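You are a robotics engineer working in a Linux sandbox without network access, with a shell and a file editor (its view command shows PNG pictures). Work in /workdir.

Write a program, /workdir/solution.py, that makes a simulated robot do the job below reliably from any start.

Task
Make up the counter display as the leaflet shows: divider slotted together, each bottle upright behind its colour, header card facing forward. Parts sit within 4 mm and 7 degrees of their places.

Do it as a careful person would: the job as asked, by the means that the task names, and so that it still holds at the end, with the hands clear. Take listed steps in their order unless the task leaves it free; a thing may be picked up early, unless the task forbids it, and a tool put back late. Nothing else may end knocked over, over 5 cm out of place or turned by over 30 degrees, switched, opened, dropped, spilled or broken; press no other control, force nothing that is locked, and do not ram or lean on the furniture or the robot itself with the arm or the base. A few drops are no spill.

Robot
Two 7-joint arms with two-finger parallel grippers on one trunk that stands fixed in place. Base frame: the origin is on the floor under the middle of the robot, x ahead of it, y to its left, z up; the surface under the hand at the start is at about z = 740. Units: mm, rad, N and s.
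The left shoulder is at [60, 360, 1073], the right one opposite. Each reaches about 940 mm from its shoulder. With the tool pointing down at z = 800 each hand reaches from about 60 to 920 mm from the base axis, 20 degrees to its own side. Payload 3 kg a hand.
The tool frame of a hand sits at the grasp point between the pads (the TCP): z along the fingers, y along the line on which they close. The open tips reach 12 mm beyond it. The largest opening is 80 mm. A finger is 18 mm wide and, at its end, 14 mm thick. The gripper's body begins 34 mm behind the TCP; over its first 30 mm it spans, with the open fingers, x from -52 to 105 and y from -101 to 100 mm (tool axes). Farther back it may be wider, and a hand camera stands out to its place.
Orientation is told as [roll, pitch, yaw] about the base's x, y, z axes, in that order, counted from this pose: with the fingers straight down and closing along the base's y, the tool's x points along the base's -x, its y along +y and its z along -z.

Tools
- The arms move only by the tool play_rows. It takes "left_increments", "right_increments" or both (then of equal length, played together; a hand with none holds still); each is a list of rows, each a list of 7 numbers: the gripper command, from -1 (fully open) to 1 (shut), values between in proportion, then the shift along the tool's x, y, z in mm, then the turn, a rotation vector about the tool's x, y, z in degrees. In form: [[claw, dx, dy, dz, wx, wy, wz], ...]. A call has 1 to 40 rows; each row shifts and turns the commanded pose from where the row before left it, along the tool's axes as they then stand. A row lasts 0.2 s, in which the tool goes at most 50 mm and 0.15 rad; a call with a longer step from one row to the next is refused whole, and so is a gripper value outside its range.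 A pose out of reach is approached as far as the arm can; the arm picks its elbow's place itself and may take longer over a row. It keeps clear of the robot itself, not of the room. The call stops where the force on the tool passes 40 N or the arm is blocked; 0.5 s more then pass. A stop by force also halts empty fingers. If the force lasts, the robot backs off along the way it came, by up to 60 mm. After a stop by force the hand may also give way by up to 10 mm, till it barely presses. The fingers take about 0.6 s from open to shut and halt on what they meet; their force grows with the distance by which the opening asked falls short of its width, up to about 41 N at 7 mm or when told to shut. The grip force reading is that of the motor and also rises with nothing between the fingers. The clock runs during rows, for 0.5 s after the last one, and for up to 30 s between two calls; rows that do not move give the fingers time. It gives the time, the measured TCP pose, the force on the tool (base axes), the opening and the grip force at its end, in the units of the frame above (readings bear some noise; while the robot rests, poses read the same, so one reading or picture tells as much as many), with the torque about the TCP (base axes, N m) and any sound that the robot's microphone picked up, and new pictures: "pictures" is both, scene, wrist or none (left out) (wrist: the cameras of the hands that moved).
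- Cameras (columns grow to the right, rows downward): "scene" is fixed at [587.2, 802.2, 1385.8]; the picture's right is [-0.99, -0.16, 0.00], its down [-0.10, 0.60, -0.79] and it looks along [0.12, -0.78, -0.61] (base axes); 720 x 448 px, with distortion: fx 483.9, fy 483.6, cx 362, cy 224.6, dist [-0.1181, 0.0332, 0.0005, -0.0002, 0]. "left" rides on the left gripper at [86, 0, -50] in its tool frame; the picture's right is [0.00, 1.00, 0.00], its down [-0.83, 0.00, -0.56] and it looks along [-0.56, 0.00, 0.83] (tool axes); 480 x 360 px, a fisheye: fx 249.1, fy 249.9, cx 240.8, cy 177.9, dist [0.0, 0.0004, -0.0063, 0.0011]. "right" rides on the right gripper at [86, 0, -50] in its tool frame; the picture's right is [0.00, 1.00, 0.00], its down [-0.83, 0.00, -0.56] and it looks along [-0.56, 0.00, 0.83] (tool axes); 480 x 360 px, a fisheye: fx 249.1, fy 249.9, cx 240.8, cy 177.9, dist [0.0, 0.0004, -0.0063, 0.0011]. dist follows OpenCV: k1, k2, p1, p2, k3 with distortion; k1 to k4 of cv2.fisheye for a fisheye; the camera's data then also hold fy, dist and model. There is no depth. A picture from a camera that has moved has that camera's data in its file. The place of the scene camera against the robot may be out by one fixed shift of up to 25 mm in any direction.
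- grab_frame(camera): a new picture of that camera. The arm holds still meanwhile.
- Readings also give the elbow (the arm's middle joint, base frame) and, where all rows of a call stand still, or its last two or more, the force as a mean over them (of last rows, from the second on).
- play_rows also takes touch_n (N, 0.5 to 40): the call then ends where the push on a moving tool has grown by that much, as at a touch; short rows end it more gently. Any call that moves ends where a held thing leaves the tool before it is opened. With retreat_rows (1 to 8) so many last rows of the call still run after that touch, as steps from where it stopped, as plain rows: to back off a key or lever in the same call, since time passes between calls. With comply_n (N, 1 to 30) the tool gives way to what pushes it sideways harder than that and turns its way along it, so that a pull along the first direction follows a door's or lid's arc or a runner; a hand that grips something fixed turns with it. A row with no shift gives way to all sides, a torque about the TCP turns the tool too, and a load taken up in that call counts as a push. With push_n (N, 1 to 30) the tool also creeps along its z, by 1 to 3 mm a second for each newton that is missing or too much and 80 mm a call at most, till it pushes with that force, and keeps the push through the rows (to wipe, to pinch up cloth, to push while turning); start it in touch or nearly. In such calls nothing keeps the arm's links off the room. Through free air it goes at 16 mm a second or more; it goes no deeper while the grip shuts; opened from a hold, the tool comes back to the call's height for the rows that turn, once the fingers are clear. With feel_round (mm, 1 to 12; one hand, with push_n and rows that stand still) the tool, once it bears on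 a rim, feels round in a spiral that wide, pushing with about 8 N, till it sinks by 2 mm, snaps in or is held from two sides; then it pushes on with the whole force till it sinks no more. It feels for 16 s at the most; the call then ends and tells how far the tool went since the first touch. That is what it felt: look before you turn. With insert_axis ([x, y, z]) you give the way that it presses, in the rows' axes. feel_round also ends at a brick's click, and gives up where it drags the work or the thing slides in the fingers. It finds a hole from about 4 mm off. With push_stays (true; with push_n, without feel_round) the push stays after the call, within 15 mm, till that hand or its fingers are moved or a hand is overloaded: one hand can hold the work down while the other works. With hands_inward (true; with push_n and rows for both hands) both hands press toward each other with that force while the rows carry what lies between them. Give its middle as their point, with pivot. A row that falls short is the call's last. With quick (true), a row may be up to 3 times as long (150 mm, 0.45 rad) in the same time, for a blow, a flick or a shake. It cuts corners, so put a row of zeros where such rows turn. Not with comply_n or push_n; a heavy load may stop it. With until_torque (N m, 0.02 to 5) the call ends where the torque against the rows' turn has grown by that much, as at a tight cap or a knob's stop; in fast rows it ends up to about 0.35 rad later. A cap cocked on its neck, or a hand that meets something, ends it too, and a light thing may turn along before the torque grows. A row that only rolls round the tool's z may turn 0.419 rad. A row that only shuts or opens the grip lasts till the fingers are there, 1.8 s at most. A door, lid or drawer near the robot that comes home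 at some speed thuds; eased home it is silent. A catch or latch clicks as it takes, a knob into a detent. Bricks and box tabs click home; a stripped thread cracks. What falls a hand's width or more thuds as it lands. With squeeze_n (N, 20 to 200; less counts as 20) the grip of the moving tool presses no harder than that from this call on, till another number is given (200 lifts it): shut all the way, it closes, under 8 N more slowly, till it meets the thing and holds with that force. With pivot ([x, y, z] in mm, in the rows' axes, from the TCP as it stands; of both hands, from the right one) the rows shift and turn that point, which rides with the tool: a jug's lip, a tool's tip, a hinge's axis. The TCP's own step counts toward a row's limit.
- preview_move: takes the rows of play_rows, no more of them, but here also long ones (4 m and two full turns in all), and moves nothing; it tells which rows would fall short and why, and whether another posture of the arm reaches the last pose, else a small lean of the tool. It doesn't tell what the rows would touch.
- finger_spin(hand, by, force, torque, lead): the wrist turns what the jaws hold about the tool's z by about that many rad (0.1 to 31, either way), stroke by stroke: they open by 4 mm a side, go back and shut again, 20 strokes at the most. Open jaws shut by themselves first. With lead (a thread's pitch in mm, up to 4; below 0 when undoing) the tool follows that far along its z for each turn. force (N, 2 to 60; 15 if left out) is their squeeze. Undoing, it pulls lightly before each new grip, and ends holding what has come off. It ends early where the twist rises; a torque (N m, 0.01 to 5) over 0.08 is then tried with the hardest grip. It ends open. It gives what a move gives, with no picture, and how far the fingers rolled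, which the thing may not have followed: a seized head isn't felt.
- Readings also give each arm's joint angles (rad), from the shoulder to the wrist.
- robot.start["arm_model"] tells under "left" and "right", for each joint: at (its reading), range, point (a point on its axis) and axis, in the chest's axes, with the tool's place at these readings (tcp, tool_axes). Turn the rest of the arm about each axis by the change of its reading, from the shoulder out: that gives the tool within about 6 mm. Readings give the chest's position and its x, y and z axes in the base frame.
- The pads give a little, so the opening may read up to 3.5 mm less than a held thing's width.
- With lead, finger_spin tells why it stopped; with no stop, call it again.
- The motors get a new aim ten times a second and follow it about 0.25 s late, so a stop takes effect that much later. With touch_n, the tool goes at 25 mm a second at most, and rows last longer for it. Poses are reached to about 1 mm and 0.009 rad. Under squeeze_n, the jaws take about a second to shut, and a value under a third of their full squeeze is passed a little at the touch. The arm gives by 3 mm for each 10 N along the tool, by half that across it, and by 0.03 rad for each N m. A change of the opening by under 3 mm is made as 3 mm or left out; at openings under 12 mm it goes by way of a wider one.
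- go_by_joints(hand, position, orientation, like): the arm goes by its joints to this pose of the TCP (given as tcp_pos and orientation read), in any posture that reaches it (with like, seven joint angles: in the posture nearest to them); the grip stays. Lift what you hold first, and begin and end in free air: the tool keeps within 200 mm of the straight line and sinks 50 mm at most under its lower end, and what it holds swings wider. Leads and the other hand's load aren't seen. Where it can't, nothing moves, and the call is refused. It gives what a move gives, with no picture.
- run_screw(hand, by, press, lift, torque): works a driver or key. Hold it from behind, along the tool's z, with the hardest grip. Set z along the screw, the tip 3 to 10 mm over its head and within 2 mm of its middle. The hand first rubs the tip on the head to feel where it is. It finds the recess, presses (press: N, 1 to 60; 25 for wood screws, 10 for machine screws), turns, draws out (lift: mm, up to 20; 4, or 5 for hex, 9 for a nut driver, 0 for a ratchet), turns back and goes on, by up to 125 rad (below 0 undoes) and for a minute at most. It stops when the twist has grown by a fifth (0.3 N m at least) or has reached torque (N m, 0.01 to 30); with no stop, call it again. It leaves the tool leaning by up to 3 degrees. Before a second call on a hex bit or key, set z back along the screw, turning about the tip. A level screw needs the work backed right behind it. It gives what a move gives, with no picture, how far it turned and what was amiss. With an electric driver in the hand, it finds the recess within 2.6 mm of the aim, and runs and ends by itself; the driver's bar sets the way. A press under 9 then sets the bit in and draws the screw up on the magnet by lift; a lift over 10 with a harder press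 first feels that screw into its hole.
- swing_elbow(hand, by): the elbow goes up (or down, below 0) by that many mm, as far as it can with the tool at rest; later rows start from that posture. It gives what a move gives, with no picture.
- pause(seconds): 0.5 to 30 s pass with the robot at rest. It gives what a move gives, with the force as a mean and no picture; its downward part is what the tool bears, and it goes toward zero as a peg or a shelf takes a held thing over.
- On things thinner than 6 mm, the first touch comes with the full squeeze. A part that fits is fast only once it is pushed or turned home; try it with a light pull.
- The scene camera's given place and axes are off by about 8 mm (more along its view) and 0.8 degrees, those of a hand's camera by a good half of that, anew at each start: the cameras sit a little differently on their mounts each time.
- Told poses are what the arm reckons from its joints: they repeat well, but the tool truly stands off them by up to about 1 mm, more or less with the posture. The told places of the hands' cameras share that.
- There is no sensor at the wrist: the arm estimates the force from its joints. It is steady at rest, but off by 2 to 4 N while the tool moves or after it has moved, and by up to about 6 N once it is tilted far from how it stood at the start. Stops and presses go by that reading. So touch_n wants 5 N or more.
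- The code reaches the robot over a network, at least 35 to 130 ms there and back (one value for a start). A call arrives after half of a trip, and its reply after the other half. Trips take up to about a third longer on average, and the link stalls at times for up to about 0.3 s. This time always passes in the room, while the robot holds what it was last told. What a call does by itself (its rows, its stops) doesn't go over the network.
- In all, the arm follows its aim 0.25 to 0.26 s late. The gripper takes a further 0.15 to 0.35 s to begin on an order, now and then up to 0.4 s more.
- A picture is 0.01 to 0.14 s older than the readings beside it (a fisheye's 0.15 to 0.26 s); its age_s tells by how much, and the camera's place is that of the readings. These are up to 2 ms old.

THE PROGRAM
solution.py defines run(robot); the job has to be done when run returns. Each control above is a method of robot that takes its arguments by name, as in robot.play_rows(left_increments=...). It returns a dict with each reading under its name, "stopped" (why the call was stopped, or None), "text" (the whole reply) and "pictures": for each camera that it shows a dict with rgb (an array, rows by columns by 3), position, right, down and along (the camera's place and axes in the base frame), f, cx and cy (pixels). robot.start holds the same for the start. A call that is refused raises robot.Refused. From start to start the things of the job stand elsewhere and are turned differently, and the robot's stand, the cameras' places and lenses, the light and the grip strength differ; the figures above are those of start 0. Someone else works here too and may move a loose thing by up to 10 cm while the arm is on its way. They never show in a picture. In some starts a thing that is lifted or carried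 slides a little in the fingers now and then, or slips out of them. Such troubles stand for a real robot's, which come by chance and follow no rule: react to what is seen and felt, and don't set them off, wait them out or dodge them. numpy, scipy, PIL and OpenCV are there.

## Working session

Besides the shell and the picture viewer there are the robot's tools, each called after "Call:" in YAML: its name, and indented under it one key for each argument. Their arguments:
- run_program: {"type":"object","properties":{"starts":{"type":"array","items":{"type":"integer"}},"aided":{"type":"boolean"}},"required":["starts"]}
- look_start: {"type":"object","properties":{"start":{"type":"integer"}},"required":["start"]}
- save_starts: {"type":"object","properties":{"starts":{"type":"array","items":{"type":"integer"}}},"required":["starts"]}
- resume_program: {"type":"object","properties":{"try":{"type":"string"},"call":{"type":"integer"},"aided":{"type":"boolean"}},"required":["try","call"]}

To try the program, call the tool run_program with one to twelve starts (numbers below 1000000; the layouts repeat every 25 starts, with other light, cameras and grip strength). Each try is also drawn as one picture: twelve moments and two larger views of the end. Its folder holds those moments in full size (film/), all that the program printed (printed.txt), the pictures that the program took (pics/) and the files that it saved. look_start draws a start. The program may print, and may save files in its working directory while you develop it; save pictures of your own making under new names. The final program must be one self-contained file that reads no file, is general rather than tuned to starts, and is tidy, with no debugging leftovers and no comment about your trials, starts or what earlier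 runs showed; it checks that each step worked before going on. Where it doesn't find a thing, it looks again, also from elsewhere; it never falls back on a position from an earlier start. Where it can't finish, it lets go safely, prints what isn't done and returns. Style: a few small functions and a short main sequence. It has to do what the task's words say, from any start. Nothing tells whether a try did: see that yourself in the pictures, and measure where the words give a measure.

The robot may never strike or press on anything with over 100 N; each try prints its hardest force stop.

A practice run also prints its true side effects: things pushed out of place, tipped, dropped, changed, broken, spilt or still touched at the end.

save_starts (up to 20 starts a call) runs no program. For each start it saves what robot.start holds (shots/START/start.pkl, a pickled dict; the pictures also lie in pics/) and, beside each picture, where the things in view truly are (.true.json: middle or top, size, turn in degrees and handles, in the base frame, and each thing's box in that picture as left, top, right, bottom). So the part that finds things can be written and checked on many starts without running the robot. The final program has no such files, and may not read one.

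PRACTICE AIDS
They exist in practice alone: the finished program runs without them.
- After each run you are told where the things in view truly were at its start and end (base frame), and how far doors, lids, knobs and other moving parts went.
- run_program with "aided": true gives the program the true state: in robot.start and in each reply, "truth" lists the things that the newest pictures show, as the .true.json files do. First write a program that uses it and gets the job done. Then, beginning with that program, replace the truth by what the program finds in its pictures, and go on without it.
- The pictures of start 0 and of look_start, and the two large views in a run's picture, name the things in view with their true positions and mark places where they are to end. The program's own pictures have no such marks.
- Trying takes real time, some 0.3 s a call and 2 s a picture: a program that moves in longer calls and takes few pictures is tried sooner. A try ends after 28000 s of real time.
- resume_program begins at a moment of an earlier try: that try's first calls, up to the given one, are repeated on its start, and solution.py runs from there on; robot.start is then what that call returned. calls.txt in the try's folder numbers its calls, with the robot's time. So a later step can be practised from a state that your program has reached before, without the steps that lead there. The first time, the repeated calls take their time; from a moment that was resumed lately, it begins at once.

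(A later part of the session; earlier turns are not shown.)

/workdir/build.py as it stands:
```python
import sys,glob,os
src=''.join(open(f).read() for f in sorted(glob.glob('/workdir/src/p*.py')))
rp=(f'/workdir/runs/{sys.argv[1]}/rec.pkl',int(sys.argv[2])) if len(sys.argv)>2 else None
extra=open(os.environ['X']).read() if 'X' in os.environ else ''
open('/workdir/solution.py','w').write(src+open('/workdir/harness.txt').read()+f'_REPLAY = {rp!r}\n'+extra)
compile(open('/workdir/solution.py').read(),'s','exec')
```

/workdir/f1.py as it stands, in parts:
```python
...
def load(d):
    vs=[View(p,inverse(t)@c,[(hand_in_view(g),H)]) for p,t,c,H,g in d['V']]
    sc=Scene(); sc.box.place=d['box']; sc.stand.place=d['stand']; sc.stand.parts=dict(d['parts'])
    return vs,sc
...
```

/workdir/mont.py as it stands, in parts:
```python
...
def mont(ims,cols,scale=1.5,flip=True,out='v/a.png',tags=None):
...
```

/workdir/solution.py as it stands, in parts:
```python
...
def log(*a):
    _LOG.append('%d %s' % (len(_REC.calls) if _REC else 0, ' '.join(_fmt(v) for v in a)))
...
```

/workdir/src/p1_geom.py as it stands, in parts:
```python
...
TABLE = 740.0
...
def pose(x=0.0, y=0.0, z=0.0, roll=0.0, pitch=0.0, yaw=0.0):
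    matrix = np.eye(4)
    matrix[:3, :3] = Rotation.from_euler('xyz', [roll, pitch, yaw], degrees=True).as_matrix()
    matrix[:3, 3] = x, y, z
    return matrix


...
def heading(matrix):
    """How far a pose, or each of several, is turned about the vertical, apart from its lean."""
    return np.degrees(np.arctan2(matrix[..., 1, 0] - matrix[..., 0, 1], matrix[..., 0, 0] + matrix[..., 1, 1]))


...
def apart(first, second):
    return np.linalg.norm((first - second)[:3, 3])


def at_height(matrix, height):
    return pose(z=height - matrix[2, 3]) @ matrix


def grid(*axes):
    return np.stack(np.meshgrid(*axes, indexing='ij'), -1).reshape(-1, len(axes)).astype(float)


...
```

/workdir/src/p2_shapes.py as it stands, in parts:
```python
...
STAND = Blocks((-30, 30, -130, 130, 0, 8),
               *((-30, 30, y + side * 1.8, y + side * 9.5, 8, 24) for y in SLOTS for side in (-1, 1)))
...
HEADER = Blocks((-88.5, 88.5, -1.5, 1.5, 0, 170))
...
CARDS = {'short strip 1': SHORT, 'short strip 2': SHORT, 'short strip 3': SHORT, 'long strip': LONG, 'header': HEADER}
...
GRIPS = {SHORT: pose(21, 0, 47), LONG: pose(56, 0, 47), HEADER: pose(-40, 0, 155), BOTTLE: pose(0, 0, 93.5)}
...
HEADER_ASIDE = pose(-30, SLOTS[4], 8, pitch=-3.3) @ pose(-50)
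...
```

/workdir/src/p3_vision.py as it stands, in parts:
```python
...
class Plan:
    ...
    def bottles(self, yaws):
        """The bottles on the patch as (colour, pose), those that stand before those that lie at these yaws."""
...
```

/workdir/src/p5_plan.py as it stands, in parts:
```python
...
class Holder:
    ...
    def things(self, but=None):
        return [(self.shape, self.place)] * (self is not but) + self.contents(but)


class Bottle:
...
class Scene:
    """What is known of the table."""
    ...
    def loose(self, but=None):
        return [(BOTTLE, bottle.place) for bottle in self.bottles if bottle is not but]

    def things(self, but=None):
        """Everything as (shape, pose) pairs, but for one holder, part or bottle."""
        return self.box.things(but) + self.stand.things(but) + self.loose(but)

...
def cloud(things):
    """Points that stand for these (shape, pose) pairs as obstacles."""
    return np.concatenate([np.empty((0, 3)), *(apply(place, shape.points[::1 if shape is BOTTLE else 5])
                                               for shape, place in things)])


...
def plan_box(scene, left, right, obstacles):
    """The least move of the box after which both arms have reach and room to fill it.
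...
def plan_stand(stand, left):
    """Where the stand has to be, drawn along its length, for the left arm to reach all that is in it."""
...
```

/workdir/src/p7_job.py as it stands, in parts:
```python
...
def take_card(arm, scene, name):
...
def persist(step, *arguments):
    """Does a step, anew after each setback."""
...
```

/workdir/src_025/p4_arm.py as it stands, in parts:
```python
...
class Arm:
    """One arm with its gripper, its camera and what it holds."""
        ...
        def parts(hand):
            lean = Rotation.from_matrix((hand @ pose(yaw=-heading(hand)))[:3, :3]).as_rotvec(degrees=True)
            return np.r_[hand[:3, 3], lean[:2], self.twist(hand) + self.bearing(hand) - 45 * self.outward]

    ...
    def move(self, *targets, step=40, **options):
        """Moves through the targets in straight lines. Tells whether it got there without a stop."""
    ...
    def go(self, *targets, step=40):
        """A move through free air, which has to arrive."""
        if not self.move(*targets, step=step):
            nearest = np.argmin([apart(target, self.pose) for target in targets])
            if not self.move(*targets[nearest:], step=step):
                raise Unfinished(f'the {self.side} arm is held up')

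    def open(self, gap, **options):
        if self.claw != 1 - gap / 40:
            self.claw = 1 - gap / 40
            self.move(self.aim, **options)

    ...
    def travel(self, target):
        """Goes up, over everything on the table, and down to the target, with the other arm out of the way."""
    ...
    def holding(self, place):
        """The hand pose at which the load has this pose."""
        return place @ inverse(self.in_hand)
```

```bash
cd /workdir && ./lg 021_start9 225 250 all | cut -c1-220; echo; ./lg 022_start7 250 263 all | cut -c1-220; echo; ./lg 025_start21 560 572 all | cut -c1-220; ./lg 024_start7 55 68 all | cut -c1-200
```

```text
225   l [658.6 55.8 960.0 0.2 0.0 -6.0] e [-0.9 0.5 0.1 -0.1 -0.1 0.0] g 80.00 F (1.50 -0.50 -0.70) 
226   l [636.3 57.0 960.0 0.0 0.0 -50.3] e [-0.2 -0.1 0.3 0.3 -0.1 -0.0] g 80.00 F (2.10 1.00 1.50) 
227   l [636.3 57.0 940.0 0.0 0.0 -50.3] e [-0.3 0.1 -0.1 -0.2 0.0 0.1] g 80.00 F (1.20 0.50 0.30) 
229 confirm box [639.9 57.0 -96.2] moved [-0.3 3.6 -0.9] 0.96
229 find_card short strip 1 [0.1 -3.1 4.0 0.0 0.0 90.4] 0.66
230   l [636.3 57.1 960.0 -0.1 0.0 -50.3] e [-0.1 -0.5 -0.2 -0.1 -0.1 0.1] g 80.00 F (2.50 -0.70 -0.20) 
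231   l [577.3 568.1 960.0 0.0 0.0 -75.8] e [-1.4 -1.4 -1.6 0.0 -0.4 0.2] g 80.00 F (0.40 0.30 -0.10) 
232   l [577.3 568.1 940.0 0.0 0.0 -75.8] e [-0.1 -0.8 -1.4 -0.1 -0.2 0.1] g 80.00 F (1.20 -0.30 2.20) 
234 confirm stand [640.7 543.0 -120.3] moved [-0.9 -2.6 0.5] 0.96
234 find_card short strip 2 [0.2 -55.1 8.0 -0.7 0.0 -0.0] 0.74
235   l [577.1 568.1 939.6 -0.0 -0.0 -75.8] e [0.3 -0.7 -1.0 -0.1 -0.1 0.1] g 22.00 F (1.30 -0.30 2.10) 
236   l [576.9 568.0 960.0 -0.1 -0.1 -75.8] e [0.4 -0.8 -0.9 -0.1 -0.1 0.1] g 22.00 F (0.90 -0.50 -0.90) 
237   l [583.4 552.2 960.0 -0.7 0.0 -120.3] e [0.2 -0.7 -0.9 -0.0 -0.0 0.0] g 22.00 F (0.50 0.40 0.30) 
238   l [583.4 552.2 830.0 -0.7 0.0 -120.3] e [-0.0 0.0 -0.5 -0.0 -0.0 0.2] g 22.00 F (1.40 -1.10 0.80) 
240 confirm stand [640.9 542.4 -120.4] moved [0.4 0.5 -0.1] 0.97
241   l [583.6 551.7 829.9 -0.7 -0.0 -120.4] e [-0.2 -0.4 -0.3 -0.0 0.0 -0.2] g 22.00 F (1.40 -0.70 0.40) 
242   l [583.2 551.9 795.0 -0.7 -0.0 -120.4] e [-0.2 -0.2 0.0 -0.0 0.0 -0.0] g 22.00 F (1.40 -0.80 1.30) 
243   l [583.2 552.0 795.0 -0.7 -0.0 -120.5] e [-0.1 -0.0 0.1 0.0 0.1 -0.0] g 3.00 F (1.70 -1.10 1.40) 
244   l [583.2 552.0 825.0 -0.7 0.0 -120.5] e [0.2 -0.0 -0.6 -0.0 -0.0 -0.0] g 3.00 F (1.00 -1.70 -0.40) 
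245   l [622.3 104.5 866.1 0.0 0.1 -6.2] e [-30.7 156.9 -31.2 -0.0 0.4 -40.7] g 0.00 F (1.50 0.30 0.30) stopped in row 13 (left hand): the held thing left the tool; the c
245 SETBACK something slipped out of the left hand
246   l [608.8 263.8 835.0 -0.1 0.5 -46.9] e [0.1 -0.4 -0.3 -0.1 0.0 0.0] g 80.00 F (0.90 0.30 0.70) 
247   l [608.8 263.7 960.0 -0.1 0.5 -46.9] e [-0.8 0.4 0.3 0.0 -0.1 -0.0] g 80.00 F (1.90 1.00 0.80) 
248   l [480.0 330.0 1080.0 0.0 0.0 30.0] e [0.4 0.2 0.3 0.2 -0.2 0.1] g 80.00 F (3.30 0.00 0.20) 

251 confirm stand [617.5 413.1 -87.6] moved [-0.6 -0.1 0.0] 0.94
251 find_card short strip 3 [1.2 -0.1 8.0 0.1 0.0 0.0] 0.92
252   l [603.0 402.0 939.9 -0.0 0.1 -42.5] e [-0.4 0.0 -0.2 -0.1 0.2 0.2] g 21.90 F (0.60 0.30 -0.20) 
253   l [602.9 402.1 990.0 -0.1 0.1 -42.5] e [-0.5 0.2 0.1 -0.1 0.1 0.1] g 21.90 F (1.90 0.70 -0.50) 
254   l swing [618.1 392.1 990.0 0.1 0.0 -87.6] e [-0.2 -0.3 0.4 0.0 0.2 -0.2] 
255   l [618.1 392.1 830.0 0.1 0.0 -87.6] e [0.5 0.7 0.3 0.1 -0.3 -0.1] g 21.90 F (0.90 2.00 0.60) 
257 confirm stand [617.6 412.4 -87.6] moved [0.7 0.0 -0.1] 0.96
258   l [618.2 391.4 830.1 0.1 0.0 -87.6] e [0.8 0.6 -1.0 0.1 -0.3 0.0] g 21.90 F (1.70 2.40 0.60) 
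259   l [618.2 391.4 795.0 0.1 0.0 -87.6] e [0.7 0.3 0.2 0.1 -0.3 0.0] g 21.90 F (-0.50 1.00 1.90) 
260   l [618.3 391.3 795.0 0.1 -0.1 -87.6] e [-0.2 0.3 0.0 0.0 0.3 0.0] g 2.40 F (0.50 0.70 1.70) 
261   l [618.4 391.3 825.1 0.1 0.0 -87.6] e [0.3 -0.4 -0.1 0.0 0.2 0.0] g 0.00 F (0.60 0.70 -0.40) stopped in row 3 (left hand): the held thing left the tool; the command
261 SETBACK something slipped out of the left hand
262   l [618.0 391.0 825.0 0.1 0.2 -87.6] e [0.1 -0.0 0.0 -0.0 0.0 0.0] g 79.90 F (0.70 0.70 -0.40) 
263   l [618.0 391.0 990.0 0.1 0.2 -87.6] e [-0.2 -0.1 -0.0 -0.0 0.0 0.0] g 79.90 F (0.20 0.50 1.40) 

560 search stand [681.3 345.0 -104.8] 0.04
561   l [666.0 354.9 1060.0 0.0 0.0 -50.5] e [-0.5 -0.1 0.2 -0.3 0.1 0.2] g 2.00 F (1.00 -0.10 0.50) 
563 search stand [740.4 287.5 -141.5] 0.05
564   l [666.0 354.9 1060.0 0.0 0.0 99.5] e [0.6 0.6 -0.2 -0.2 0.1 -0.3] g 2.00 F (0.90 1.20 -0.50) 
566 search stand [715.0 299.6 -165.7] 0.03
567   l [666.0 354.9 1060.0 0.0 0.0 -100.5] e [-0.9 -0.4 0.0 0.2 -0.2 0.2] g 2.00 F (1.90 1.10 -1.10) 
569 search stand [717.7 253.1 -142.8] 0.07
569 STOPPED the stand is not in sight
570   l [400.0 500.0 1060.0 0.0 0.0 0.0] e [259.9 -141.9 0.6 0.1 0.1 -98.6] g 0.00 F (0.10 -0.10 -0.60) stopped in row 1 (left hand): the held thing left the tool; the co
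570 STOPPED something slipped out of the left hand
570 cpu 55.95
55   l [708.2 516.5 1030.0 0.0 0.0 -42.6] e [-0.4 -0.4 0.0 0.2 -0.3 -0.0] g 79.90 F (-1.50 -0.30 -0.70) 
57 confirm stand [616.6 412.2 -87.4] moved [0.4 -0.9 0.2] 0.92
57 find_card header [-79.0 110.1 5.2 -0.2 -3.3 -0.0] 0.88
58   l [708.0 516.5 1030.0 0.0 -0.1 -42.6] e [-0.4 -0.3 -0.1 0.1 -0.2 -0.0] g 21.90 F (-1.50 -0.30 -0.70) 
59   l swing [721.3 547.9 990.0 -0.2 -3.3 -87.4] e [0.4 0.2 0.3 0.2 -0.1 0.1] 
60   l [721.3 547.9 932.5 -0.2 -3.3 -87.4] e [-0.8 -0.4 -0.7 -0.2 -0.1 0.2] g 21.90 F (0.00 0.00 0.30) 
62 confirm stand [616.5 412.0 -87.4] moved [0.2 -0.2 -0.0] 0.97
63   l [721.3 547.6 932.4 -0.2 -3.3 -87.4] e [0.1 -0.2 -0.2 -0.3 -0.1 -0.3] g 21.90 F (1.10 0.10 0.40) 
64   l [721.2 545.6 897.6 -0.2 -3.3 -87.4] e [-0.6 -0.7 -0.0 -0.3 -0.1 -0.3] g 21.90 F (0.30 0.50 1.10) 
65   l [721.1 545.7 897.5 -0.3 -3.3 -87.5] e [-0.3 -0.5 0.2 -0.2 -0.1 0.3] g 3.00 F (0.10 -0.10 1.00) 
66   l [720.9 545.8 927.6 -0.3 -3.3 -87.4] e [-0.4 0.0 0.1 -0.2 -0.0 0.2] g 3.00 F (0.30 2.00 0.50) 
67   l [613.5 87.0 1043.8 0.0 0.0 0.0] e [50.3 214.7 -106.1 -1.1 -1.0 -40.9] g 0.00 F (0.70 0.80 1.20) stopped in row 12 (left hand): the held thing left the tool; the co
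67 SETBACK something slipped out of the left hand
68   l [663.8 301.7 990.0 -1.1 -1.0 -40.9] e [-0.6 -0.1 -0.1 -0.0 0.0 -0.1] g 0.00 F (0.00 -1.10 -1.30) 
```

```bash
cd /workdir && cat > x3.txt <<'EOF'
def _truth(arm, key):
    t = arm.robot.grab_frame(camera='scene').get('truth') or []
    return [(np.array(x['centre']) - arm.pose[:3, 3], x['tilt']) for x in t if key in x['name']]
def make_up_display(left, right, scene):
    persist(survey, left, right, scene)
    persist(pull_stand, left, scene)
    GRIPS[HEADER] = pose(0, 0, 141)
    take_card(left, scene, 'header')
    arm = left
    arm.go(pose(z=30) @ arm.aim, step=10)
    log('T', _truth(arm, 'header'))
    obstacles = KDTree(scene.obstacles(but='header')[:, :2])
    spots = grid(np.arange(520, 700, 15), np.arange(100, 700, 15))
    spot = max(spots, key=lambda s: min(obstacles.query(s)[0], 140) - 0.1 * np.linalg.norm(s - arm.pose[:2, 3]))
    del scene.stand.parts['header']
    base = pose(*spot, TABLE, yaw=heading(arm.pose))
    arm.go(at_height(arm.aim, 980), at_height(arm.holding(base), 980), arm.holding(pose(z=10) @ base))
    for k in range(16):
        arm.move(arm.holding(pose(z=-30) @ base), step=2, touch_n=5)
        arm.open(7); arm.go(base @ pose(z=141), step=5); arm.open(0)
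        log('down', k, arm.gap, _truth(arm, 'header'))
        h = base @ pose(z=141 + (24 if k % 2 else 33))
        arm.move(h, step=10)
        arm.move(*[h @ pose(x) for x in (25, -25, 25, -25, 0)], step=8)
        log('T', k, arm.gap, _truth(arm, 'header'))
def report(scene): pass
def stand_back(*a): pass
def clear_away(*a): pass
Arm.park = lambda self: None if self.load else (self.travel(self.aside) if apart(self.pose, self.aside) > 10 else None)
EOF
X=x3.txt python build.py
```

```text
(no output)
```

Call:
run_program:
  starts: [9,7,3]
  aided: true

```text
start 9: the program ran to its end; ended at 380 s after 227 calls; force stops 0; side effects: wj header is still touched; picture: runs/027_start9/film.png
truly, at the start (base frame, mm): counter box middle [760.0, 134.0, 771.0], turned 174.0 degrees; long divider strip middle [875.0, 406.0, 777.0], turned -120.0 degrees; short divider strip middle [732.0, 490.0, 777.0], turned -120.0 degrees; short divider strip middle [780.0, 462.0, 777.0], turned -120.0 degrees; short divider strip middle [827.0, 434.0, 777.0], turned -120.0 degrees; header card middle [921.0, 379.0, 833.0], turned -120.0 degrees; blue display bottle middle [633.0, 16.0, 797.0], turned -139.0 degrees; white display bottle middle [637.0, -173.0, 797.0], turned -44.0 degrees; pink display bottle middle [646.0, -308.0, 797.0], turned -82.0 degrees; orange display bottle middle [665.0, -83.0, 797.0], turned -128.0 degrees; blue display bottle middle [725.0, -249.0, 797.0], turned -94.0 degrees; white display bottle middle [804.0, -37.0, 797.0], turned -72.0 degrees; orange display bottle middle [824.0, -164.0, 797.0], turned -142.0 degrees; pink display bottle middle [938.0, -160.0, 797.0], turned -90.0 degrees; purple display bottle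 middle [725.0, -182.0, 797.0], turned -67.0 degrees; strip stand middle [827.0, 434.0, 752.0], turned -120.0 degrees
truly, at the end (base frame, mm): counter box middle [760.0, 134.0, 771.0], turned 174.0 degrees; long divider strip middle [693.0, 511.0, 777.0], turned -120.0 degrees; short divider strip middle [551.0, 595.0, 777.0], turned -120.0 degrees; short divider strip middle [598.0, 567.0, 777.0], turned -120.0 degrees; short divider strip middle [646.0, 539.0, 777.0], turned -120.0 degrees; header card middle [583.0, 316.0, 849.0], turned -120.0 degrees; blue display bottle middle [633.0, 16.0, 797.0], turned -139.0 degrees; white display bottle middle [637.0, -173.0, 797.0], turned -44.0 degrees; pink display bottle middle [646.0, -308.0, 797.0], turned -82.0 degrees; orange display bottle middle [665.0, -83.0, 797.0], turned -128.0 degrees; blue display bottle middle [725.0, -249.0, 797.0], turned -94.0 degrees; white display bottle middle [804.0, -37.0, 797.0], turned -72.0 degrees; orange display bottle middle [824.0, -164.0, 797.0], turned -142.0 degrees; pink display bottle middle [938.0, -160.0, 797.0], turned -90.0 degrees; strip stand middle [646.0, 539.0, 752.0], turned -120.0 degrees

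start 7: the program ran to its end; ended at 354 s after 207 calls; force stops 0; side effects: wj header is still touched; picture: runs/027_start7/film.png
truly, at the start (base frame, mm): counter box middle [758.0, 187.0, 771.0], turned 167.0 degrees; long divider strip middle [673.0, 416.0, 777.0], turned -88.0 degrees; short divider strip middle [508.0, 410.0, 777.0], turned -88.0 degrees; short divider strip middle [563.0, 412.0, 777.0], turned -88.0 degrees; short divider strip middle [618.0, 414.0, 777.0], turned -88.0 degrees; header card middle [726.0, 418.0, 833.0], turned -88.0 degrees; blue display bottle middle [553.0, 0.0, 797.0], turned -122.0 degrees; white display bottle middle [536.0, -116.0, 797.0], turned -101.0 degrees; pink display bottle middle [548.0, -302.0, 797.0], turned 48.0 degrees; orange display bottle middle [647.0, -67.0, 797.0], turned -113.0 degrees; blue display bottle middle [519.0, -219.0, 797.0], turned -74.0 degrees; white display bottle middle [754.0, -60.0, 797.0], turned -109.0 degrees; orange display bottle middle [845.0, -174.0, 797.0], turned -104.0 degrees; pink display bottle middle [798.0, -277.0, 797.0], turned -59.0 degrees; purple display bottle middle [625.0, -182.0, 797.0], turned -67.0 degrees; strip stand middle [618.0, 414.0, 752.0], turned -88.0 degrees
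truly, at the end (base frame, mm): counter box middle [758.0, 187.0, 771.0], turned 167.0 degrees; long divider strip middle [672.0, 416.0, 777.0], turned -88.0 degrees; short divider strip middle [507.0, 410.0, 777.0], turned -88.0 degrees; short divider strip middle [562.0, 412.0, 777.0], turned -88.0 degrees; short divider strip middle [617.0, 414.0, 777.0], turned -88.0 degrees; header card middle [640.0, 642.0, 850.0], turned -88.0 degrees; blue display bottle middle [553.0, 0.0, 797.0], turned -122.0 degrees; white display bottle middle [536.0, -116.0, 797.0], turned -101.0 degrees; pink display bottle middle [548.0, -302.0, 797.0], turned 48.0 degrees; orange display bottle middle [647.0, -67.0, 797.0], turned -113.0 degrees; blue display bottle middle [519.0, -219.0, 797.0], turned -74.0 degrees; white display bottle middle [754.0, -60.0, 797.0], turned -109.0 degrees; orange display bottle middle [845.0, -174.0, 797.0], turned -104.0 degrees; pink display bottle middle [798.0, -277.0, 797.0], turned -59.0 degrees; strip stand middle [617.0, 414.0, 752.0], turned -88.0 degrees

start 3: the program ran to its end; ended at 350 s after 204 calls; force stops 0; side effects: wj header is still touched; picture: runs/027_start3/film.png
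truly, at the start (base frame, mm): counter box middle [620.0, 122.0, 771.0], turned 101.0 degrees; long divider strip middle [747.0, 333.0, 777.0], turned -87.0 degrees; short divider strip middle [582.0, 324.0, 777.0], turned -87.0 degrees; short divider strip middle [637.0, 327.0, 777.0], turned -87.0 degrees; short divider strip middle [692.0, 330.0, 777.0], turned -87.0 degrees; header card middle [800.0, 336.0, 833.0], turned -87.0 degrees; blue display bottle middle [496.0, -132.0, 797.0], turned -148.0 degrees; white display bottle middle [488.0, -215.0, 797.0], turned -98.0 degrees; pink display bottle middle [509.0, -339.0, 797.0], turned -86.0 degrees; orange display bottle middle [639.0, -82.0, 797.0], turned -100.0 degrees; blue display bottle middle [575.0, -327.0, 797.0], turned -89.0 degrees; white display bottle middle [720.0, -70.0, 797.0], turned -100.0 degrees; orange display bottle middle [715.0, -258.0, 797.0], turned -112.0 degrees; pink display bottle middle [774.0, -321.0, 797.0], turned -95.0 degrees; purple display bottle middle [575.0, -232.0, 797.0], turned -67.0 degrees; strip stand middle [692.0, 330.0, 752.0], turned -87.0 degrees
truly, at the end (base frame, mm): counter box middle [620.0, 122.0, 771.0], turned 101.0 degrees; long divider strip middle [747.0, 333.0, 777.0], turned -87.0 degrees; short divider strip middle [582.0, 324.0, 777.0], turned -87.0 degrees; short divider strip middle [637.0, 327.0, 777.0], turned -87.0 degrees; short divider strip middle [692.0, 330.0, 777.0], turned -87.0 degrees; header card middle [685.0, 549.0, 849.0], turned -86.0 degrees; blue display bottle middle [496.0, -132.0, 797.0], turned -148.0 degrees; white display bottle middle [488.0, -215.0, 797.0], turned -98.0 degrees; pink display bottle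 middle [509.0, -339.0, 797.0], turned -86.0 degrees; orange display bottle middle [639.0, -82.0, 797.0], turned -100.0 degrees; blue display bottle middle [575.0, -327.0, 797.0], turned -89.0 degrees; white display bottle middle [720.0, -70.0, 797.0], turned -100.0 degrees; orange display bottle middle [715.0, -258.0, 797.0], turned -112.0 degrees; pink display bottle middle [774.0, -321.0, 797.0], turned -95.0 degrees; strip stand middle [692.0, 330.0, 752.0], turned -87.0 degrees; purple display bottle middle [575.0, -232.0, 797.0], turned -67.0 degrees
```

```bash
cd /workdir && for s in 9 7 3; do echo == $s; grep -e ' T ' -e 'held thing' -e SETBACK -e STOPPED runs/027_start$s/log.txt | cut -c1-110 | head -22; done
```

```text
== 9
98 T (([1.4 1.0 -55.3] 1))
107 T 0 3.00 (([-0.4 0.1 -55.4] 1))
115 T 1 3.00 (([-0.3 0.7 -56.3] 1))
123 T 2 3.00 (([-0.1 1.0 -56.4] 0))
131 T 3 3.00 (([0.1 0.5 -55.9] 0))
139 T 4 3.00 (([0.6 1.3 -55.9] 0))
147 T 5 3.00 (([0.7 1.9 -55.9] 1))
155 T 6 3.00 (([1.0 2.5 -56.2] 0))
163 T 7 3.00 (([1.3 2.3 -56.0] 0))
171 T 8 3.00 (([1.2 2.9 -56.1] 0))
179 T 9 3.00 (([2.0 3.6 -56.3] 0))
187 T 10 3.00 (([2.0 4.5 -55.8] 0))
195 T 11 3.00 (([2.8 5.1 -56.0] 0))
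203 T 12 3.00 (([3.2 5.1 -55.8] 0))
211 T 13 3.00 (([3.6 5.8 -56.6] 0))
219 T 14 3.00 (([3.4 5.3 -56.7] 0))
227 T 15 3.00 (([3.0 5.8 -56.4] 0))
== 7
78 T (([1.3 1.1 -56.0] 1))
87 T 0 3.00 (([-0.3 0.3 -56.6] 1))
95 T 1 3.00 (([0.0 0.5 -56.3] 0))
103 T 2 3.00 (([-0.4 1.2 -55.8] 0))
111 T 3 3.00 (([-0.4 0.6 -55.8] 0))
119 T 4 3.00 (([-0.8 2.3 -56.5] 0))
127 T 5 3.00 (([0.2 3.6 -55.4] 0))
135 T 6 3.00 (([0.0 2.8 -55.9] 0))
143 T 7 3.00 (([-0.7 3.2 -55.1] 0))
151 T 8 3.00 (([-0.6 2.8 -55.0] 0))
159 T 9 3.00 (([0.4 2.1 -56.9] 0))
167 T 10 3.00 (([-1.1 3.5 -55.1] 0))
175 T 11 3.00 (([-0.1 3.7 -56.0] 0))
183 T 12 3.00 (([-0.4 3.3 -56.6] 0))
191 T 13 3.00 (([-0.8 3.0 -56.0] 0))
199 T 14 3.00 (([-0.3 2.6 -55.5] 0))
207 T 15 3.00 (([0.3 2.5 -55.3] 0))
== 3
75 T (([1.2 0.6 -55.2] 1))
84 T 0 2.90 (([0.1 1.8 -56.2] 0))
92 T 1 2.90 (([-0.3 2.2 -55.8] 0))
100 T 2 2.90 (([-0.1 2.0 -55.5] 0))
108 T 3 2.90 (([0.6 2.2 -56.0] 0))
116 T 4 2.90 (([-0.2 2.2 -56.5] 0))
124 T 5 2.90 (([-0.3 1.5 -55.1] 0))
132 T 6 2.90 (([-0.2 1.9 -56.6] 0))
140 T 7 2.90 (([0.1 1.4 -55.9] 0))
148 T 8 2.90 (([-0.2 1.0 -55.5] 0))
156 T 9 2.90 (([0.3 1.2 -55.1] 0))
164 T 10 2.90 (([0.0 -0.1 -55.8] 0))
172 T 11 2.90 (([0.3 -0.8 -55.7] 0))
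180 T 12 2.90 (([-0.2 0.0 -55.6] 0))
188 T 13 2.90 (([0.2 -0.8 -56.8] 0))
196 T 14 2.90 (([0.4 0.2 -55.7] 0))
204 T 15 2.90 (([-0.1 -0.7 -56.1] 0))
```

```bash
cd /workdir && cat t4.py; echo ----; cat t26.py; cat mont.py
```

```text
from dev import *
import time
core.log=lambda *a:None
def lay(s):
    T={}
    for c in ['scene','left','right']:
        for t in json.load(open(f'shots/{s}/pics/000_{c}.true.json'))['things']: T[(t['name'],tuple(t['centre']))]=t
    sc=Scene(); info={}
    for t in T.values():
        if 'box' in t['name']: sc.box.place=sc.box.home=tpose(t)
        if 'long' in t['name']: sc.stand.place=sc.stand.home=pose(*t['centre'][:2],740,yaw=t['yaw'])@pose(y=-55)
        if 'header' in t['name']: info['header']=tpose(t)
        if 'bottle' in t['name']: sc.bottles.append(Bottle(t['name'].split()[0],pose(*t['centre'][:2],740)))
    sc.fixtures=np.empty((0,3))
    class R: start=pickle.load(open(f'shots/{s}/start.pkl','rb'))
    return sc,Arm(R,'left'),Arm(R,'right'),info
if __name__=='__main__':
  for s in range(25):
    sc,left,right,info=lay(s); stand=sc.stand; t=time.time()
    goal=plan_stand(stand,left)
    on_stand = [(STAND, pose()), (HEADER, HEADER_ASIDE), *((CARDS[name], local) for name, local in stand.parts.items())]
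    obstacles = cloud(sc.loose() + [(shape, base @ local) for shape, local in on_stand for base in (stand.place, goal)])
    rem,place,drag=plan_box(sc,left,right,obstacles)
    lean=[round(float(bottle_grip(right,b.place,cloud(sc.things(but=b)))[1]),1) for b in sc.bottles if b.colour in COLOURS]
    print(s,'box',np.round(numbers(sc.box.place)[[0,1,5]]),'->',np.round(numbers(place)[[0,1,5]]),drag and drag[0].side,'rem %.0f'%rem,'pull %.0f'%apart(goal,stand.place),'lean',[l for l in lean if l],'%.0fs'%(time.time()-t))
----
# survey state of logged runs with the current fixtures map, and the plans that follow
from rp import *
import re,time,os
class R: start=pickle.load(open('shots/0/start.pkl','rb'))
def surveyed(r):
    f=f'sv/s_{r}.pkl'
    if not os.path.exists(f):
        L=open(rundir(r)+'/log.txt').read()
        num=lambda pat:np.array(re.findall(pat,L)[0].split(),float)
        box=pose(*num(r'mount \[.*?\] box \[(.*?)\]')); st=num(r'search stand \[(.*?)\]')
        pickle.dump(([(v.lens,v.told,v.camera,v.hand,v.gap) for v in (view(r,n) for n in frames(r)[:8])],box,pose(*st[:2],740,yaw=st[2])),open(f,'wb'))
    V,box,st=pickle.load(open(f,'rb'))
    vs=[View(p,inverse(t)@c,[(hand_in_view(g),H)]) for p,t,c,H,g in V]
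    sc=Scene(); sc.box.place=sc.box.home=box; sc.stand.place=sc.stand.home=st
    erase(vs,sc.stand.things()+sc.box.things())
    return sc,vs
if __name__=='__main__':
  ims=[];tags=[]
  for d in sorted(glob.glob('runs/025*')+glob.glob('runs/02[012]*')):
    r=d[5:]
    if r in('020_start3','021_start3','020_start9','020_start18'): continue
    try: sc,vs=surveyed(r)
    except Exception as e: print(r,repr(e)); continue
    left,right=Arm(R,'left'),Arm(R,'right'); t=time.time()
    list_bottles(sc,vs); map_table(sc,vs)
    P=whole_table(vs); im=np.dstack([P.layer('clear',0)*160]*3).astype(np.uint8)
    for x,y,z in sc.fixtures: im[int((x-280)/5),int((y+640)/5)]=255,min(z-740,255),0
    ims.append(im); tags.append(r)
    stand=sc.stand; goal=plan_stand(stand,left)
    on_stand = [(STAND, pose()), (HEADER, HEADER_ASIDE), *((CARDS[name], local) for name, local in stand.parts.items())]
    obstacles = cloud(sc.loose() + [(shape, base @ local) for shape, local in on_stand for base in (stand.place, goal)])
    PP=[plan_box(sc,left,right,o) for o in (obstacles,np.r_[obstacles,sc.fixtures])]
    print(r[4:],len(sc.bottles),len(sc.fixtures),[(round(p[0]),np.round(numbers(p[1])-numbers(sc.box.place))[[0,1,5]].tolist()) for p in PP],[round(float(x),1) for b in sc.bottles if (x:=bottle_grip(right,b.place,sc.obstacles(but=b))[1])>0],'stand',trouble(left,np.array([goal@l@GRIPS[CARDS[n]] for n,l in [*stand.parts.items(),('header',HEADER_ASIDE)]]),sc.fixtures).round(),'%.0fs'%(time.time()-t))
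  mont(ims,5,1.1,True,'v/a.png',tags)
import sys,pickle,cv2,numpy as np
def mont(ims,cols,scale=1.5,flip=True,out='v/a.png',tags=None):
    t=[]
    for i,im in enumerate(ims):
        if flip: im=im[::-1,::-1]
        im=cv2.resize(np.ascontiguousarray(im),None,fx=scale,fy=scale,interpolation=cv2.INTER_CUBIC)
        if tags: cv2.putText(im,str(tags[i]),(5,16),0,0.55,(255,255,0),2)
        t.append(im)
    h=max(x.shape[0] for x in t); w=max(x.shape[1] for x in t)
    rows=(len(t)+cols-1)//cols
    W=np.zeros((rows*h,cols*w,3),np.uint8)
    for i,x in enumerate(t): W[(i//cols)*h:(i//cols)*h+x.shape[0],(i%cols)*w:(i%cols)*w+x.shape[1]]=x
    cv2.imwrite(out,W[...,::-1])
if __name__=='__main__':
    S=pickle.load(open(sys.argv[1],'rb')); idx=[int(i) for i in sys.argv[2].split(',')]
    mont([S[i]['rgb'] for i in idx],int(sys.argv[3]),float(sys.argv[4]),out=sys.argv[5] if len(sys.argv)>5 else 'v/a.png',tags=[f"{i} {S[i].get('tag','')}" for i in idx])
```

```bash
cd /workdir && time python f2.py 2>&1 | tr '|' '\n' | awk '{print $1,$2,$4,$5,$6,$7}' | paste - - - - | cut -c1-170; nproc
```

```text
0 l (27, 46) e3 s2.6	0 h (53, 66) e5 s2.3	1 s (32, 76) e147 s1.9	1 s (25, 90) e147 s2.0
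1 s (5, 90) e174 s1.7	1 h (64, 88) e294 s1.9	13 l (63, 95) e2 s2.3	13 s (47, 90) e146 s0.9
13 h (59, 59) e11 s2.4	16 l (29, 1) e2 s1.9	16 s (57, 35) e6 s1.5	16 s (32, 76) e3 s1.9
16 s (25, 90) e2 s2.0	16 h (1, 90) e212 s2.2	18 l (31, 77) e2 s2.5	18 s (1, 90) e0 s3.3
18 s (5, 90) e150 s1.0	18 s (8, 90) e239 s1.9	18 h (41, 62) e5 s2.6	2 l (35, 87) e8 s1.6
2 s (16, 90) e125 s1.4	2 s (16, 90) e1 s2.6	2 s (1, 90) e2 s3.0	2 h (45, 113) e200 s2.1
22 l (25, 90) e2 s2.9	22 s (32, 76) e4 s1.8	22 s (33, 0) e288 s1.6	22 h (41, 90) e4 s2.9
23 s (21, 105) e1 s2.6	23 s (34, 71) e141 s2.3	23 h (38, 116) e154 s2.2	4 l (1, 90) e1 s3.0
4 s (29, 1) e3 s1.4	4 s (32, 1) e4 s1.5	4 s (7, 80) e2 s2.2	4 h (6, 93) e2 s2.9
5 l (27, 47) e5 s2.1	5 s (29, 0) e4 s1.9	5 s (5, 90) e139 s1.3	5 h (43, 71) e283 s2.4
6 l (29, 48) e306 s2.1	6 s (29, 12) e144 s2.4	6 s (25, 90) e3 s1.9	6 h (53, 71) e5 s2.3
9 l (1, 90) e4 s2.8	9 s (4, 87) e2 s2.7	9 s (22, 63) e3 s2.2	9 h (99, 10) e21 s1.9
     			
2
real	1m36.567s
user	2m1.078s
sys	0m3.049s
```

```bash
cd /workdir && cat > x4.txt <<'EOF'
def _run(robot):
    arm = Arm(robot, 'left'); arm.claw = 1 - 22 / 40; arm.aim = arm.pose
    def T(tag):
        t = robot.grab_frame(camera='scene').get('truth') or []
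        log(tag, arm.gap, arm.pose[:3, 3], [(np.array(x['centre']), x['tilt']) for x in t if 'short' in x['name'] and abs(x['centre'][0] - 618) < 60 and x['centre'][1] > 300])
    arm.move(at_height(arm.aim, 795 - 19), step=10); arm.open(0); T('T0')
    arm.move(pose(z=30) @ arm.aim, step=10); T('T1')
    arm.move(arm.aim, arm.aim, arm.aim); T('T2')
    arm.move(pose(z=30) @ arm.aim, step=10); T('T3')
EOF
X=x4.txt python build.py; sed -n '256,262p' runs/022_start7/calls.txt | cut -c1-150
```

```text
256 370.4 s pause
257 370.4 s grab_frame
258 371.4 s play_rows
259 373.3 s play_rows
260 374.5 s play_rows
261 375.7 s play_rows
262 377.1 s play_rows
```

Call:
resume_program:
  try: "022_start7"
  call: 258
  aided: true

```text
start 7: the program ran to its end; ended at 378 s after 9 calls; force stops 0; side effects: wj strip is still touched; picture: runs/028_start7/film.png
truly, at the start (base frame, mm): counter box middle [758.0, 187.0, 771.0], turned 167.0 degrees; long divider strip middle [673.0, 416.0, 777.0], turned -88.0 degrees; short divider strip middle [508.0, 410.0, 777.0], turned -88.0 degrees; short divider strip middle [563.0, 412.0, 777.0], turned -88.0 degrees; short divider strip middle [618.0, 414.0, 777.0], turned -88.0 degrees; header card middle [726.0, 418.0, 833.0], turned -88.0 degrees; blue display bottle middle [553.0, 0.0, 797.0], turned -122.0 degrees; white display bottle middle [536.0, -116.0, 797.0], turned -101.0 degrees; pink display bottle middle [548.0, -302.0, 797.0], turned 48.0 degrees; orange display bottle middle [647.0, -67.0, 797.0], turned -113.0 degrees; blue display bottle middle [519.0, -219.0, 797.0], turned -74.0 degrees; white display bottle middle [754.0, -60.0, 797.0], turned -109.0 degrees; orange display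 bottle middle [845.0, -174.0, 797.0], turned -104.0 degrees; pink display bottle middle [798.0, -277.0, 797.0], turned -59.0 degrees; purple display bottle middle [625.0, -182.0, 797.0], turned -67.0 degrees; strip stand middle [618.0, 414.0, 752.0], turned -88.0 degrees
truly, at the end (base frame, mm): counter box middle [613.0, 88.0, 771.0], turned 165.0 degrees; long divider strip middle [613.0, 92.0, 773.0], turned -15.0 degrees; short divider strip middle [613.0, 92.0, 773.0], turned -104.0 degrees; short divider strip middle [657.0, 80.0, 773.0], turned -104.0 degrees; short divider strip middle [617.0, 409.0, 820.0], turned -88.0 degrees; header card middle [723.0, 503.0, 830.0], turned -88.0 degrees; blue display bottle middle [553.0, 0.0, 797.0], turned -122.0 degrees; white display bottle middle [536.0, -116.0, 797.0], turned -101.0 degrees; pink display bottle middle [548.0, -302.0, 797.0], turned 48.0 degrees; orange display bottle middle [647.0, -67.0, 797.0], turned -113.0 degrees; blue display bottle middle [519.0, -219.0, 797.0], turned -74.0 degrees; white display bottle middle [754.0, -60.0, 797.0], turned -109.0 degrees; orange display bottle middle [845.0, -174.0, 797.0], turned -104.0 degrees; pink display bottle middle [798.0, -277.0, 797.0], turned -59.0 degrees; strip stand middle [617.0, 414.0, 752.0], turned -88.0 degrees
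```

```bash
cd /workdir && cat runs/028_start7/log.txt | cut -c1-200
```

```text
1   l [618.6 390.6 776.0 0.2 -0.3 -87.6] e [-0.5 -0.6 0.2 -0.0 0.0 -0.0] g 21.90 F (0.30 0.40 1.80) 
2   l [618.5 390.7 776.0 0.2 -0.3 -87.6] e [-0.2 -0.2 1.2 -0.0 0.0 -0.0] g 3.00 F (0.40 0.20 4.20) 
3 T0 3.00 [618.2 390.9 777.2] (([617.0 414.0 777.0] 0))
4   l [618.4 390.8 806.3 0.2 -0.3 -87.6] e [-0.6 -0.4 -0.4 -0.1 0.0 -0.0] g 3.00 F (0.80 1.40 -0.30) 
5 T1 3.00 [618.0 391.4 805.9] (([617.0 410.0 789.0] 12))
6   l [618.3 390.9 806.2 0.2 -0.3 -87.6] e [-0.4 -0.2 -0.2 0.0 0.0 -0.0] g 3.00 F (0.80 1.40 -0.10) 
7 T2 3.00 [618.1 391.3 806.0] (([617.0 410.0 789.0] 12))
8   l [618.2 391.0 836.2 0.2 -0.3 -87.6] e [0.6 -0.3 0.4 -0.0 0.0 0.0] g 3.00 F (0.20 0.30 0.40) 
9 T3 3.00 [618.0 390.4 836.6] (([617.0 409.0 820.0] 12))
9 cpu 0.16
```

```bash
cd /workdir && sed -i 's/arm.move(pose(z=30) @ arm.aim, step=10); T(.T1.)/arm.move(pose(z=120) @ arm.aim, step=40); T("T1")/' x4.txt && X=x4.txt python build.py
```

```text
(no output)
```

Call:
resume_program:
  try: "022_start7"
  call: 258
  aided: true

```text
start 7: the program ran to its end; ended at 378 s after 9 calls; force stops 0; side effects: wj strip is still touched; picture: runs/029_start7/film.png
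truly, at the start (base frame, mm): counter box middle [758.0, 187.0, 771.0], turned 167.0 degrees; long divider strip middle [673.0, 416.0, 777.0], turned -88.0 degrees; short divider strip middle [508.0, 410.0, 777.0], turned -88.0 degrees; short divider strip middle [563.0, 412.0, 777.0], turned -88.0 degrees; short divider strip middle [618.0, 414.0, 777.0], turned -88.0 degrees; header card middle [726.0, 418.0, 833.0], turned -88.0 degrees; blue display bottle middle [553.0, 0.0, 797.0], turned -122.0 degrees; white display bottle middle [536.0, -116.0, 797.0], turned -101.0 degrees; pink display bottle middle [548.0, -302.0, 797.0], turned 48.0 degrees; orange display bottle middle [647.0, -67.0, 797.0], turned -113.0 degrees; blue display bottle middle [519.0, -219.0, 797.0], turned -74.0 degrees; white display bottle middle [754.0, -60.0, 797.0], turned -109.0 degrees; orange display bottle middle [845.0, -174.0, 797.0], turned -104.0 degrees; pink display bottle middle [798.0, -277.0, 797.0], turned -59.0 degrees; purple display bottle middle [625.0, -182.0, 797.0], turned -67.0 degrees; strip stand middle [618.0, 414.0, 752.0], turned -88.0 degrees
truly, at the end (base frame, mm): counter box middle [613.0, 88.0, 771.0], turned 165.0 degrees; long divider strip middle [613.0, 92.0, 773.0], turned -15.0 degrees; short divider strip middle [613.0, 92.0, 773.0], turned -104.0 degrees; short divider strip middle [657.0, 80.0, 773.0], turned -104.0 degrees; short divider strip middle [617.0, 414.0, 926.0], turned -88.0 degrees; header card middle [724.0, 503.0, 830.0], turned -88.0 degrees; blue display bottle middle [553.0, 0.0, 797.0], turned -122.0 degrees; white display bottle middle [536.0, -116.0, 797.0], turned -101.0 degrees; pink display bottle middle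 [548.0, -302.0, 797.0], turned 48.0 degrees; orange display bottle middle [647.0, -67.0, 797.0], turned -113.0 degrees; blue display bottle middle [519.0, -219.0, 797.0], turned -74.0 degrees; white display bottle middle [754.0, -60.0, 797.0], turned -109.0 degrees; pink display bottle middle [798.0, -277.0, 797.0], turned -59.0 degrees; strip stand middle [617.0, 414.0, 752.0], turned -88.0 degrees
```

```bash
cd /workdir && cat runs/029_start7/log.txt | cut -c1-200
```

```text
1   l [618.6 390.6 776.0 0.2 -0.3 -87.6] e [-0.5 -0.6 0.2 -0.0 0.0 -0.0] g 21.90 F (0.30 0.40 1.80) 
2   l [618.5 390.7 776.0 0.2 -0.3 -87.6] e [-0.2 -0.2 1.2 -0.0 0.0 -0.0] g 3.00 F (0.40 0.20 4.20) 
3 T0 3.00 [618.2 390.9 777.2] (([617.0 414.0 777.0] 0))
4   l [618.4 390.8 896.3 0.2 -0.3 -87.6] e [-0.9 -0.5 -0.5 -0.1 0.0 -0.0] g 3.00 F (1.00 1.80 0.30) 
5 T1 3.00 [617.9 391.6 895.8] (([617.0 414.0 896.0] 0))
6   l [618.3 391.0 896.2 0.2 -0.3 -87.6] e [-0.2 -0.2 -0.0 0.0 0.0 -0.0] g 3.00 F (1.00 0.90 -0.10) 
7 T2 3.00 [618.1 391.2 896.2] (([617.0 414.0 896.0] 0))
8   l [618.2 391.0 926.2 0.2 -0.3 -87.6] e [0.1 -0.0 0.6 -0.0 0.0 -0.0] g 3.00 F (0.20 0.90 0.50) 
9 T3 3.00 [618.2 390.9 926.8] (([617.0 414.0 926.0] 0))
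9 cpu 0.21
```

```bash
cd /workdir && cat > x4.txt <<'EOF'
def _run(robot):
    arm = Arm(robot, 'left'); arm.claw = 1 - 22 / 40; arm.aim = arm.pose
    def T(tag):
        t = robot.grab_frame(camera='scene').get('truth') or []
        log(tag, arm.gap, arm.pose[:3, 3], [(np.array(x['centre']) - arm.pose[:3, 3], x['tilt']) for x in t if ('short' in x['name'] or 'header' in x['name']) and np.linalg.norm(np.array(x['centre'])[:2] - arm.pose[:2, 3]) < 50])
    arm.move(at_height(arm.aim, 795 - 16), step=10, touch_n=8); arm.open(0)
    arm.move(pose(z=30) @ arm.aim, step=10)
    arm.move(pose(z=30) @ arm.aim, pose(622.3, 104.5, 866.1, yaw=-6), step=25); T('T1')
EOF
X=x4.txt python build.py
```

```text
(no output)
```

Call:
resume_program:
  try: "021_start9"
  call: 241
  aided: true

```text
start 9: the program ran to its end; ended at 395 s after 5 calls; force stops 0; side effects: wj strip is still touched; picture: runs/030_start9/film.png
truly, at the start (base frame, mm): counter box middle [760.0, 134.0, 771.0], turned 174.0 degrees; long divider strip middle [875.0, 406.0, 777.0], turned -120.0 degrees; short divider strip middle [732.0, 490.0, 777.0], turned -120.0 degrees; short divider strip middle [780.0, 462.0, 777.0], turned -120.0 degrees; short divider strip middle [827.0, 434.0, 777.0], turned -120.0 degrees; header card middle [921.0, 379.0, 833.0], turned -120.0 degrees; blue display bottle middle [633.0, 16.0, 797.0], turned -139.0 degrees; white display bottle middle [637.0, -173.0, 797.0], turned -44.0 degrees; pink display bottle middle [646.0, -308.0, 797.0], turned -82.0 degrees; orange display bottle middle [665.0, -83.0, 797.0], turned -128.0 degrees; blue display bottle middle [725.0, -249.0, 797.0], turned -94.0 degrees; white display bottle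 middle [804.0, -37.0, 797.0], turned -72.0 degrees; orange display bottle middle [824.0, -164.0, 797.0], turned -142.0 degrees; pink display bottle middle [938.0, -160.0, 797.0], turned -90.0 degrees; purple display bottle middle [725.0, -182.0, 797.0], turned -67.0 degrees; strip stand middle [827.0, 434.0, 752.0], turned -120.0 degrees
truly, at the end (base frame, mm): counter box middle [653.0, 10.0, 771.0], turned -91.0 degrees; long divider strip middle [650.0, 11.0, 773.0], turned -91.0 degrees; short divider strip middle [649.0, 11.0, 773.0], turned -1.0 degrees; short divider strip middle [624.0, 105.0, 830.0], turned -6.0 degrees; short divider strip middle [642.0, 543.0, 777.0], turned -120.0 degrees; header card middle [780.0, 560.0, 830.0], turned -120.0 degrees; blue display bottle middle [755.0, -121.0, 797.0], turned -154.0 degrees; white display bottle middle [637.0, -173.0, 797.0], turned -44.0 degrees; pink display bottle middle [646.0, -308.0, 797.0], turned -82.0 degrees; orange display bottle middle [668.0, -102.0, 797.0], turned -140.0 degrees; blue display bottle middle [725.0, -249.0, 797.0], turned -94.0 degrees; white display bottle middle [804.0, -37.0, 797.0], turned -72.0 degrees; orange display bottle middle [824.0, -164.0, 797.0], turned -142.0 degrees; pink display bottle middle [938.0, -160.0, 797.0], turned -90.0 degrees; purple display bottle middle [725.0, -182.0, 797.0], turned -67.0 degrees
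```

```bash
cd /workdir && cat runs/030_start9/log.txt | cut -c1-200
```

```text
1   l [583.4 552.2 779.0 -0.7 0.0 -120.6] e [0.5 0.4 -0.3 -0.0 -0.0 0.1] g 22.00 F (1.70 -1.70 1.70) 
2   l [583.4 552.1 778.9 -0.7 0.0 -120.6] e [0.4 0.4 -0.3 -0.0 -0.0 0.1] g 3.00 F (1.20 -1.30 1.40) 
3   l [583.5 551.9 808.8 -0.7 0.0 -120.6] e [0.4 0.2 -0.1 0.0 0.0 -0.1] g 3.00 F (1.90 -1.80 -0.50) 
4   l [622.3 104.5 866.1 0.0 0.0 -6.0] e [1.0 -0.1 0.1 0.2 -0.4 -0.2] g 3.00 F (1.90 0.80 -0.60) 
5 T1 3.00 [623.3 104.3 866.2] (([0.7 0.7 -36.2] 60))
5 cpu 0.09
```

```bash
cd /workdir && cat > t30.py <<'EOF'
# layouts after the box and the stand have been moved
from rp import *
import json,os
def tp(t): return pose(*t['centre'][:2],740,yaw=t['yaw'])
def lay(s):
    T={}
    for c in ['scene','left','right']:
        for t in json.load(open(f'shots/{s}/pics/000_{c}.true.json'))['things']: T[(t['name'],tuple(t['centre']))]=t
    sc=Scene()
    for t in T.values():
        if 'box' in t['name']: sc.box.place=sc.box.home=tp(t)
        if 'long' in t['name']: sc.stand.place=sc.stand.home=tp(t)@pose(y=-55)
        if 'bottle' in t['name']: sc.bottles.append(Bottle(t['name'].split()[0],pose(*t['centre'][:2],740)))
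    class R: start=pickle.load(open(f'shots/{s}/start.pkl','rb'))
    left,right=Arm(R,'left'),Arm(R,'right'); left.other,right.other=right,left
    places=np.array([p[:2,3] for _,p in sc.things()]); (f,r),(b,l)=places.min(0),places.max(0)
    sc.spots=grid(np.arange(f,b,15),np.arange(r-40,l+170,15))
    fn=f'sv/lay{s}.pkl'
    if not os.path.exists(fn):
        stand=sc.stand; goal=plan_stand(stand,left)
        on_stand = [(STAND, pose()), (HEADER, HEADER_ASIDE), *((CARDS[name], local) for name, local in stand.parts.items())]
        obstacles = cloud(sc.loose() + [(shape, base @ local) for shape, local in on_stand for base in (stand.place, goal)])
        pickle.dump((plan_box(sc,left,right,obstacles)[:2],goal),open(fn,'wb'))
    (sc.rem,sc.box.place),sc.stand.place=pickle.load(open(fn,'rb'))
    sc.stand.parts['header']=HEADER_ASIDE
    return sc,left,right
def draw(sc,extra=()):
    im=np.zeros((250,460,3),np.uint8)
    for P,c in [(sc.obstacles(),(200,200,200))]+list(extra):
        for x,y in P[:,:2]: cv2.circle(im,(int((y+400)/2.5),int((x-380)/2.5)),0,c,-1)
    return im
if __name__=='__main__':
    mont([draw(lay(s)[0]) for s in range(25)],5,0.7,True,'v/a.png',list(range(25)))
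EOF
time python t30.py
```

```text
real	1m8.771s
user	1m5.484s
sys	0m2.884s
```

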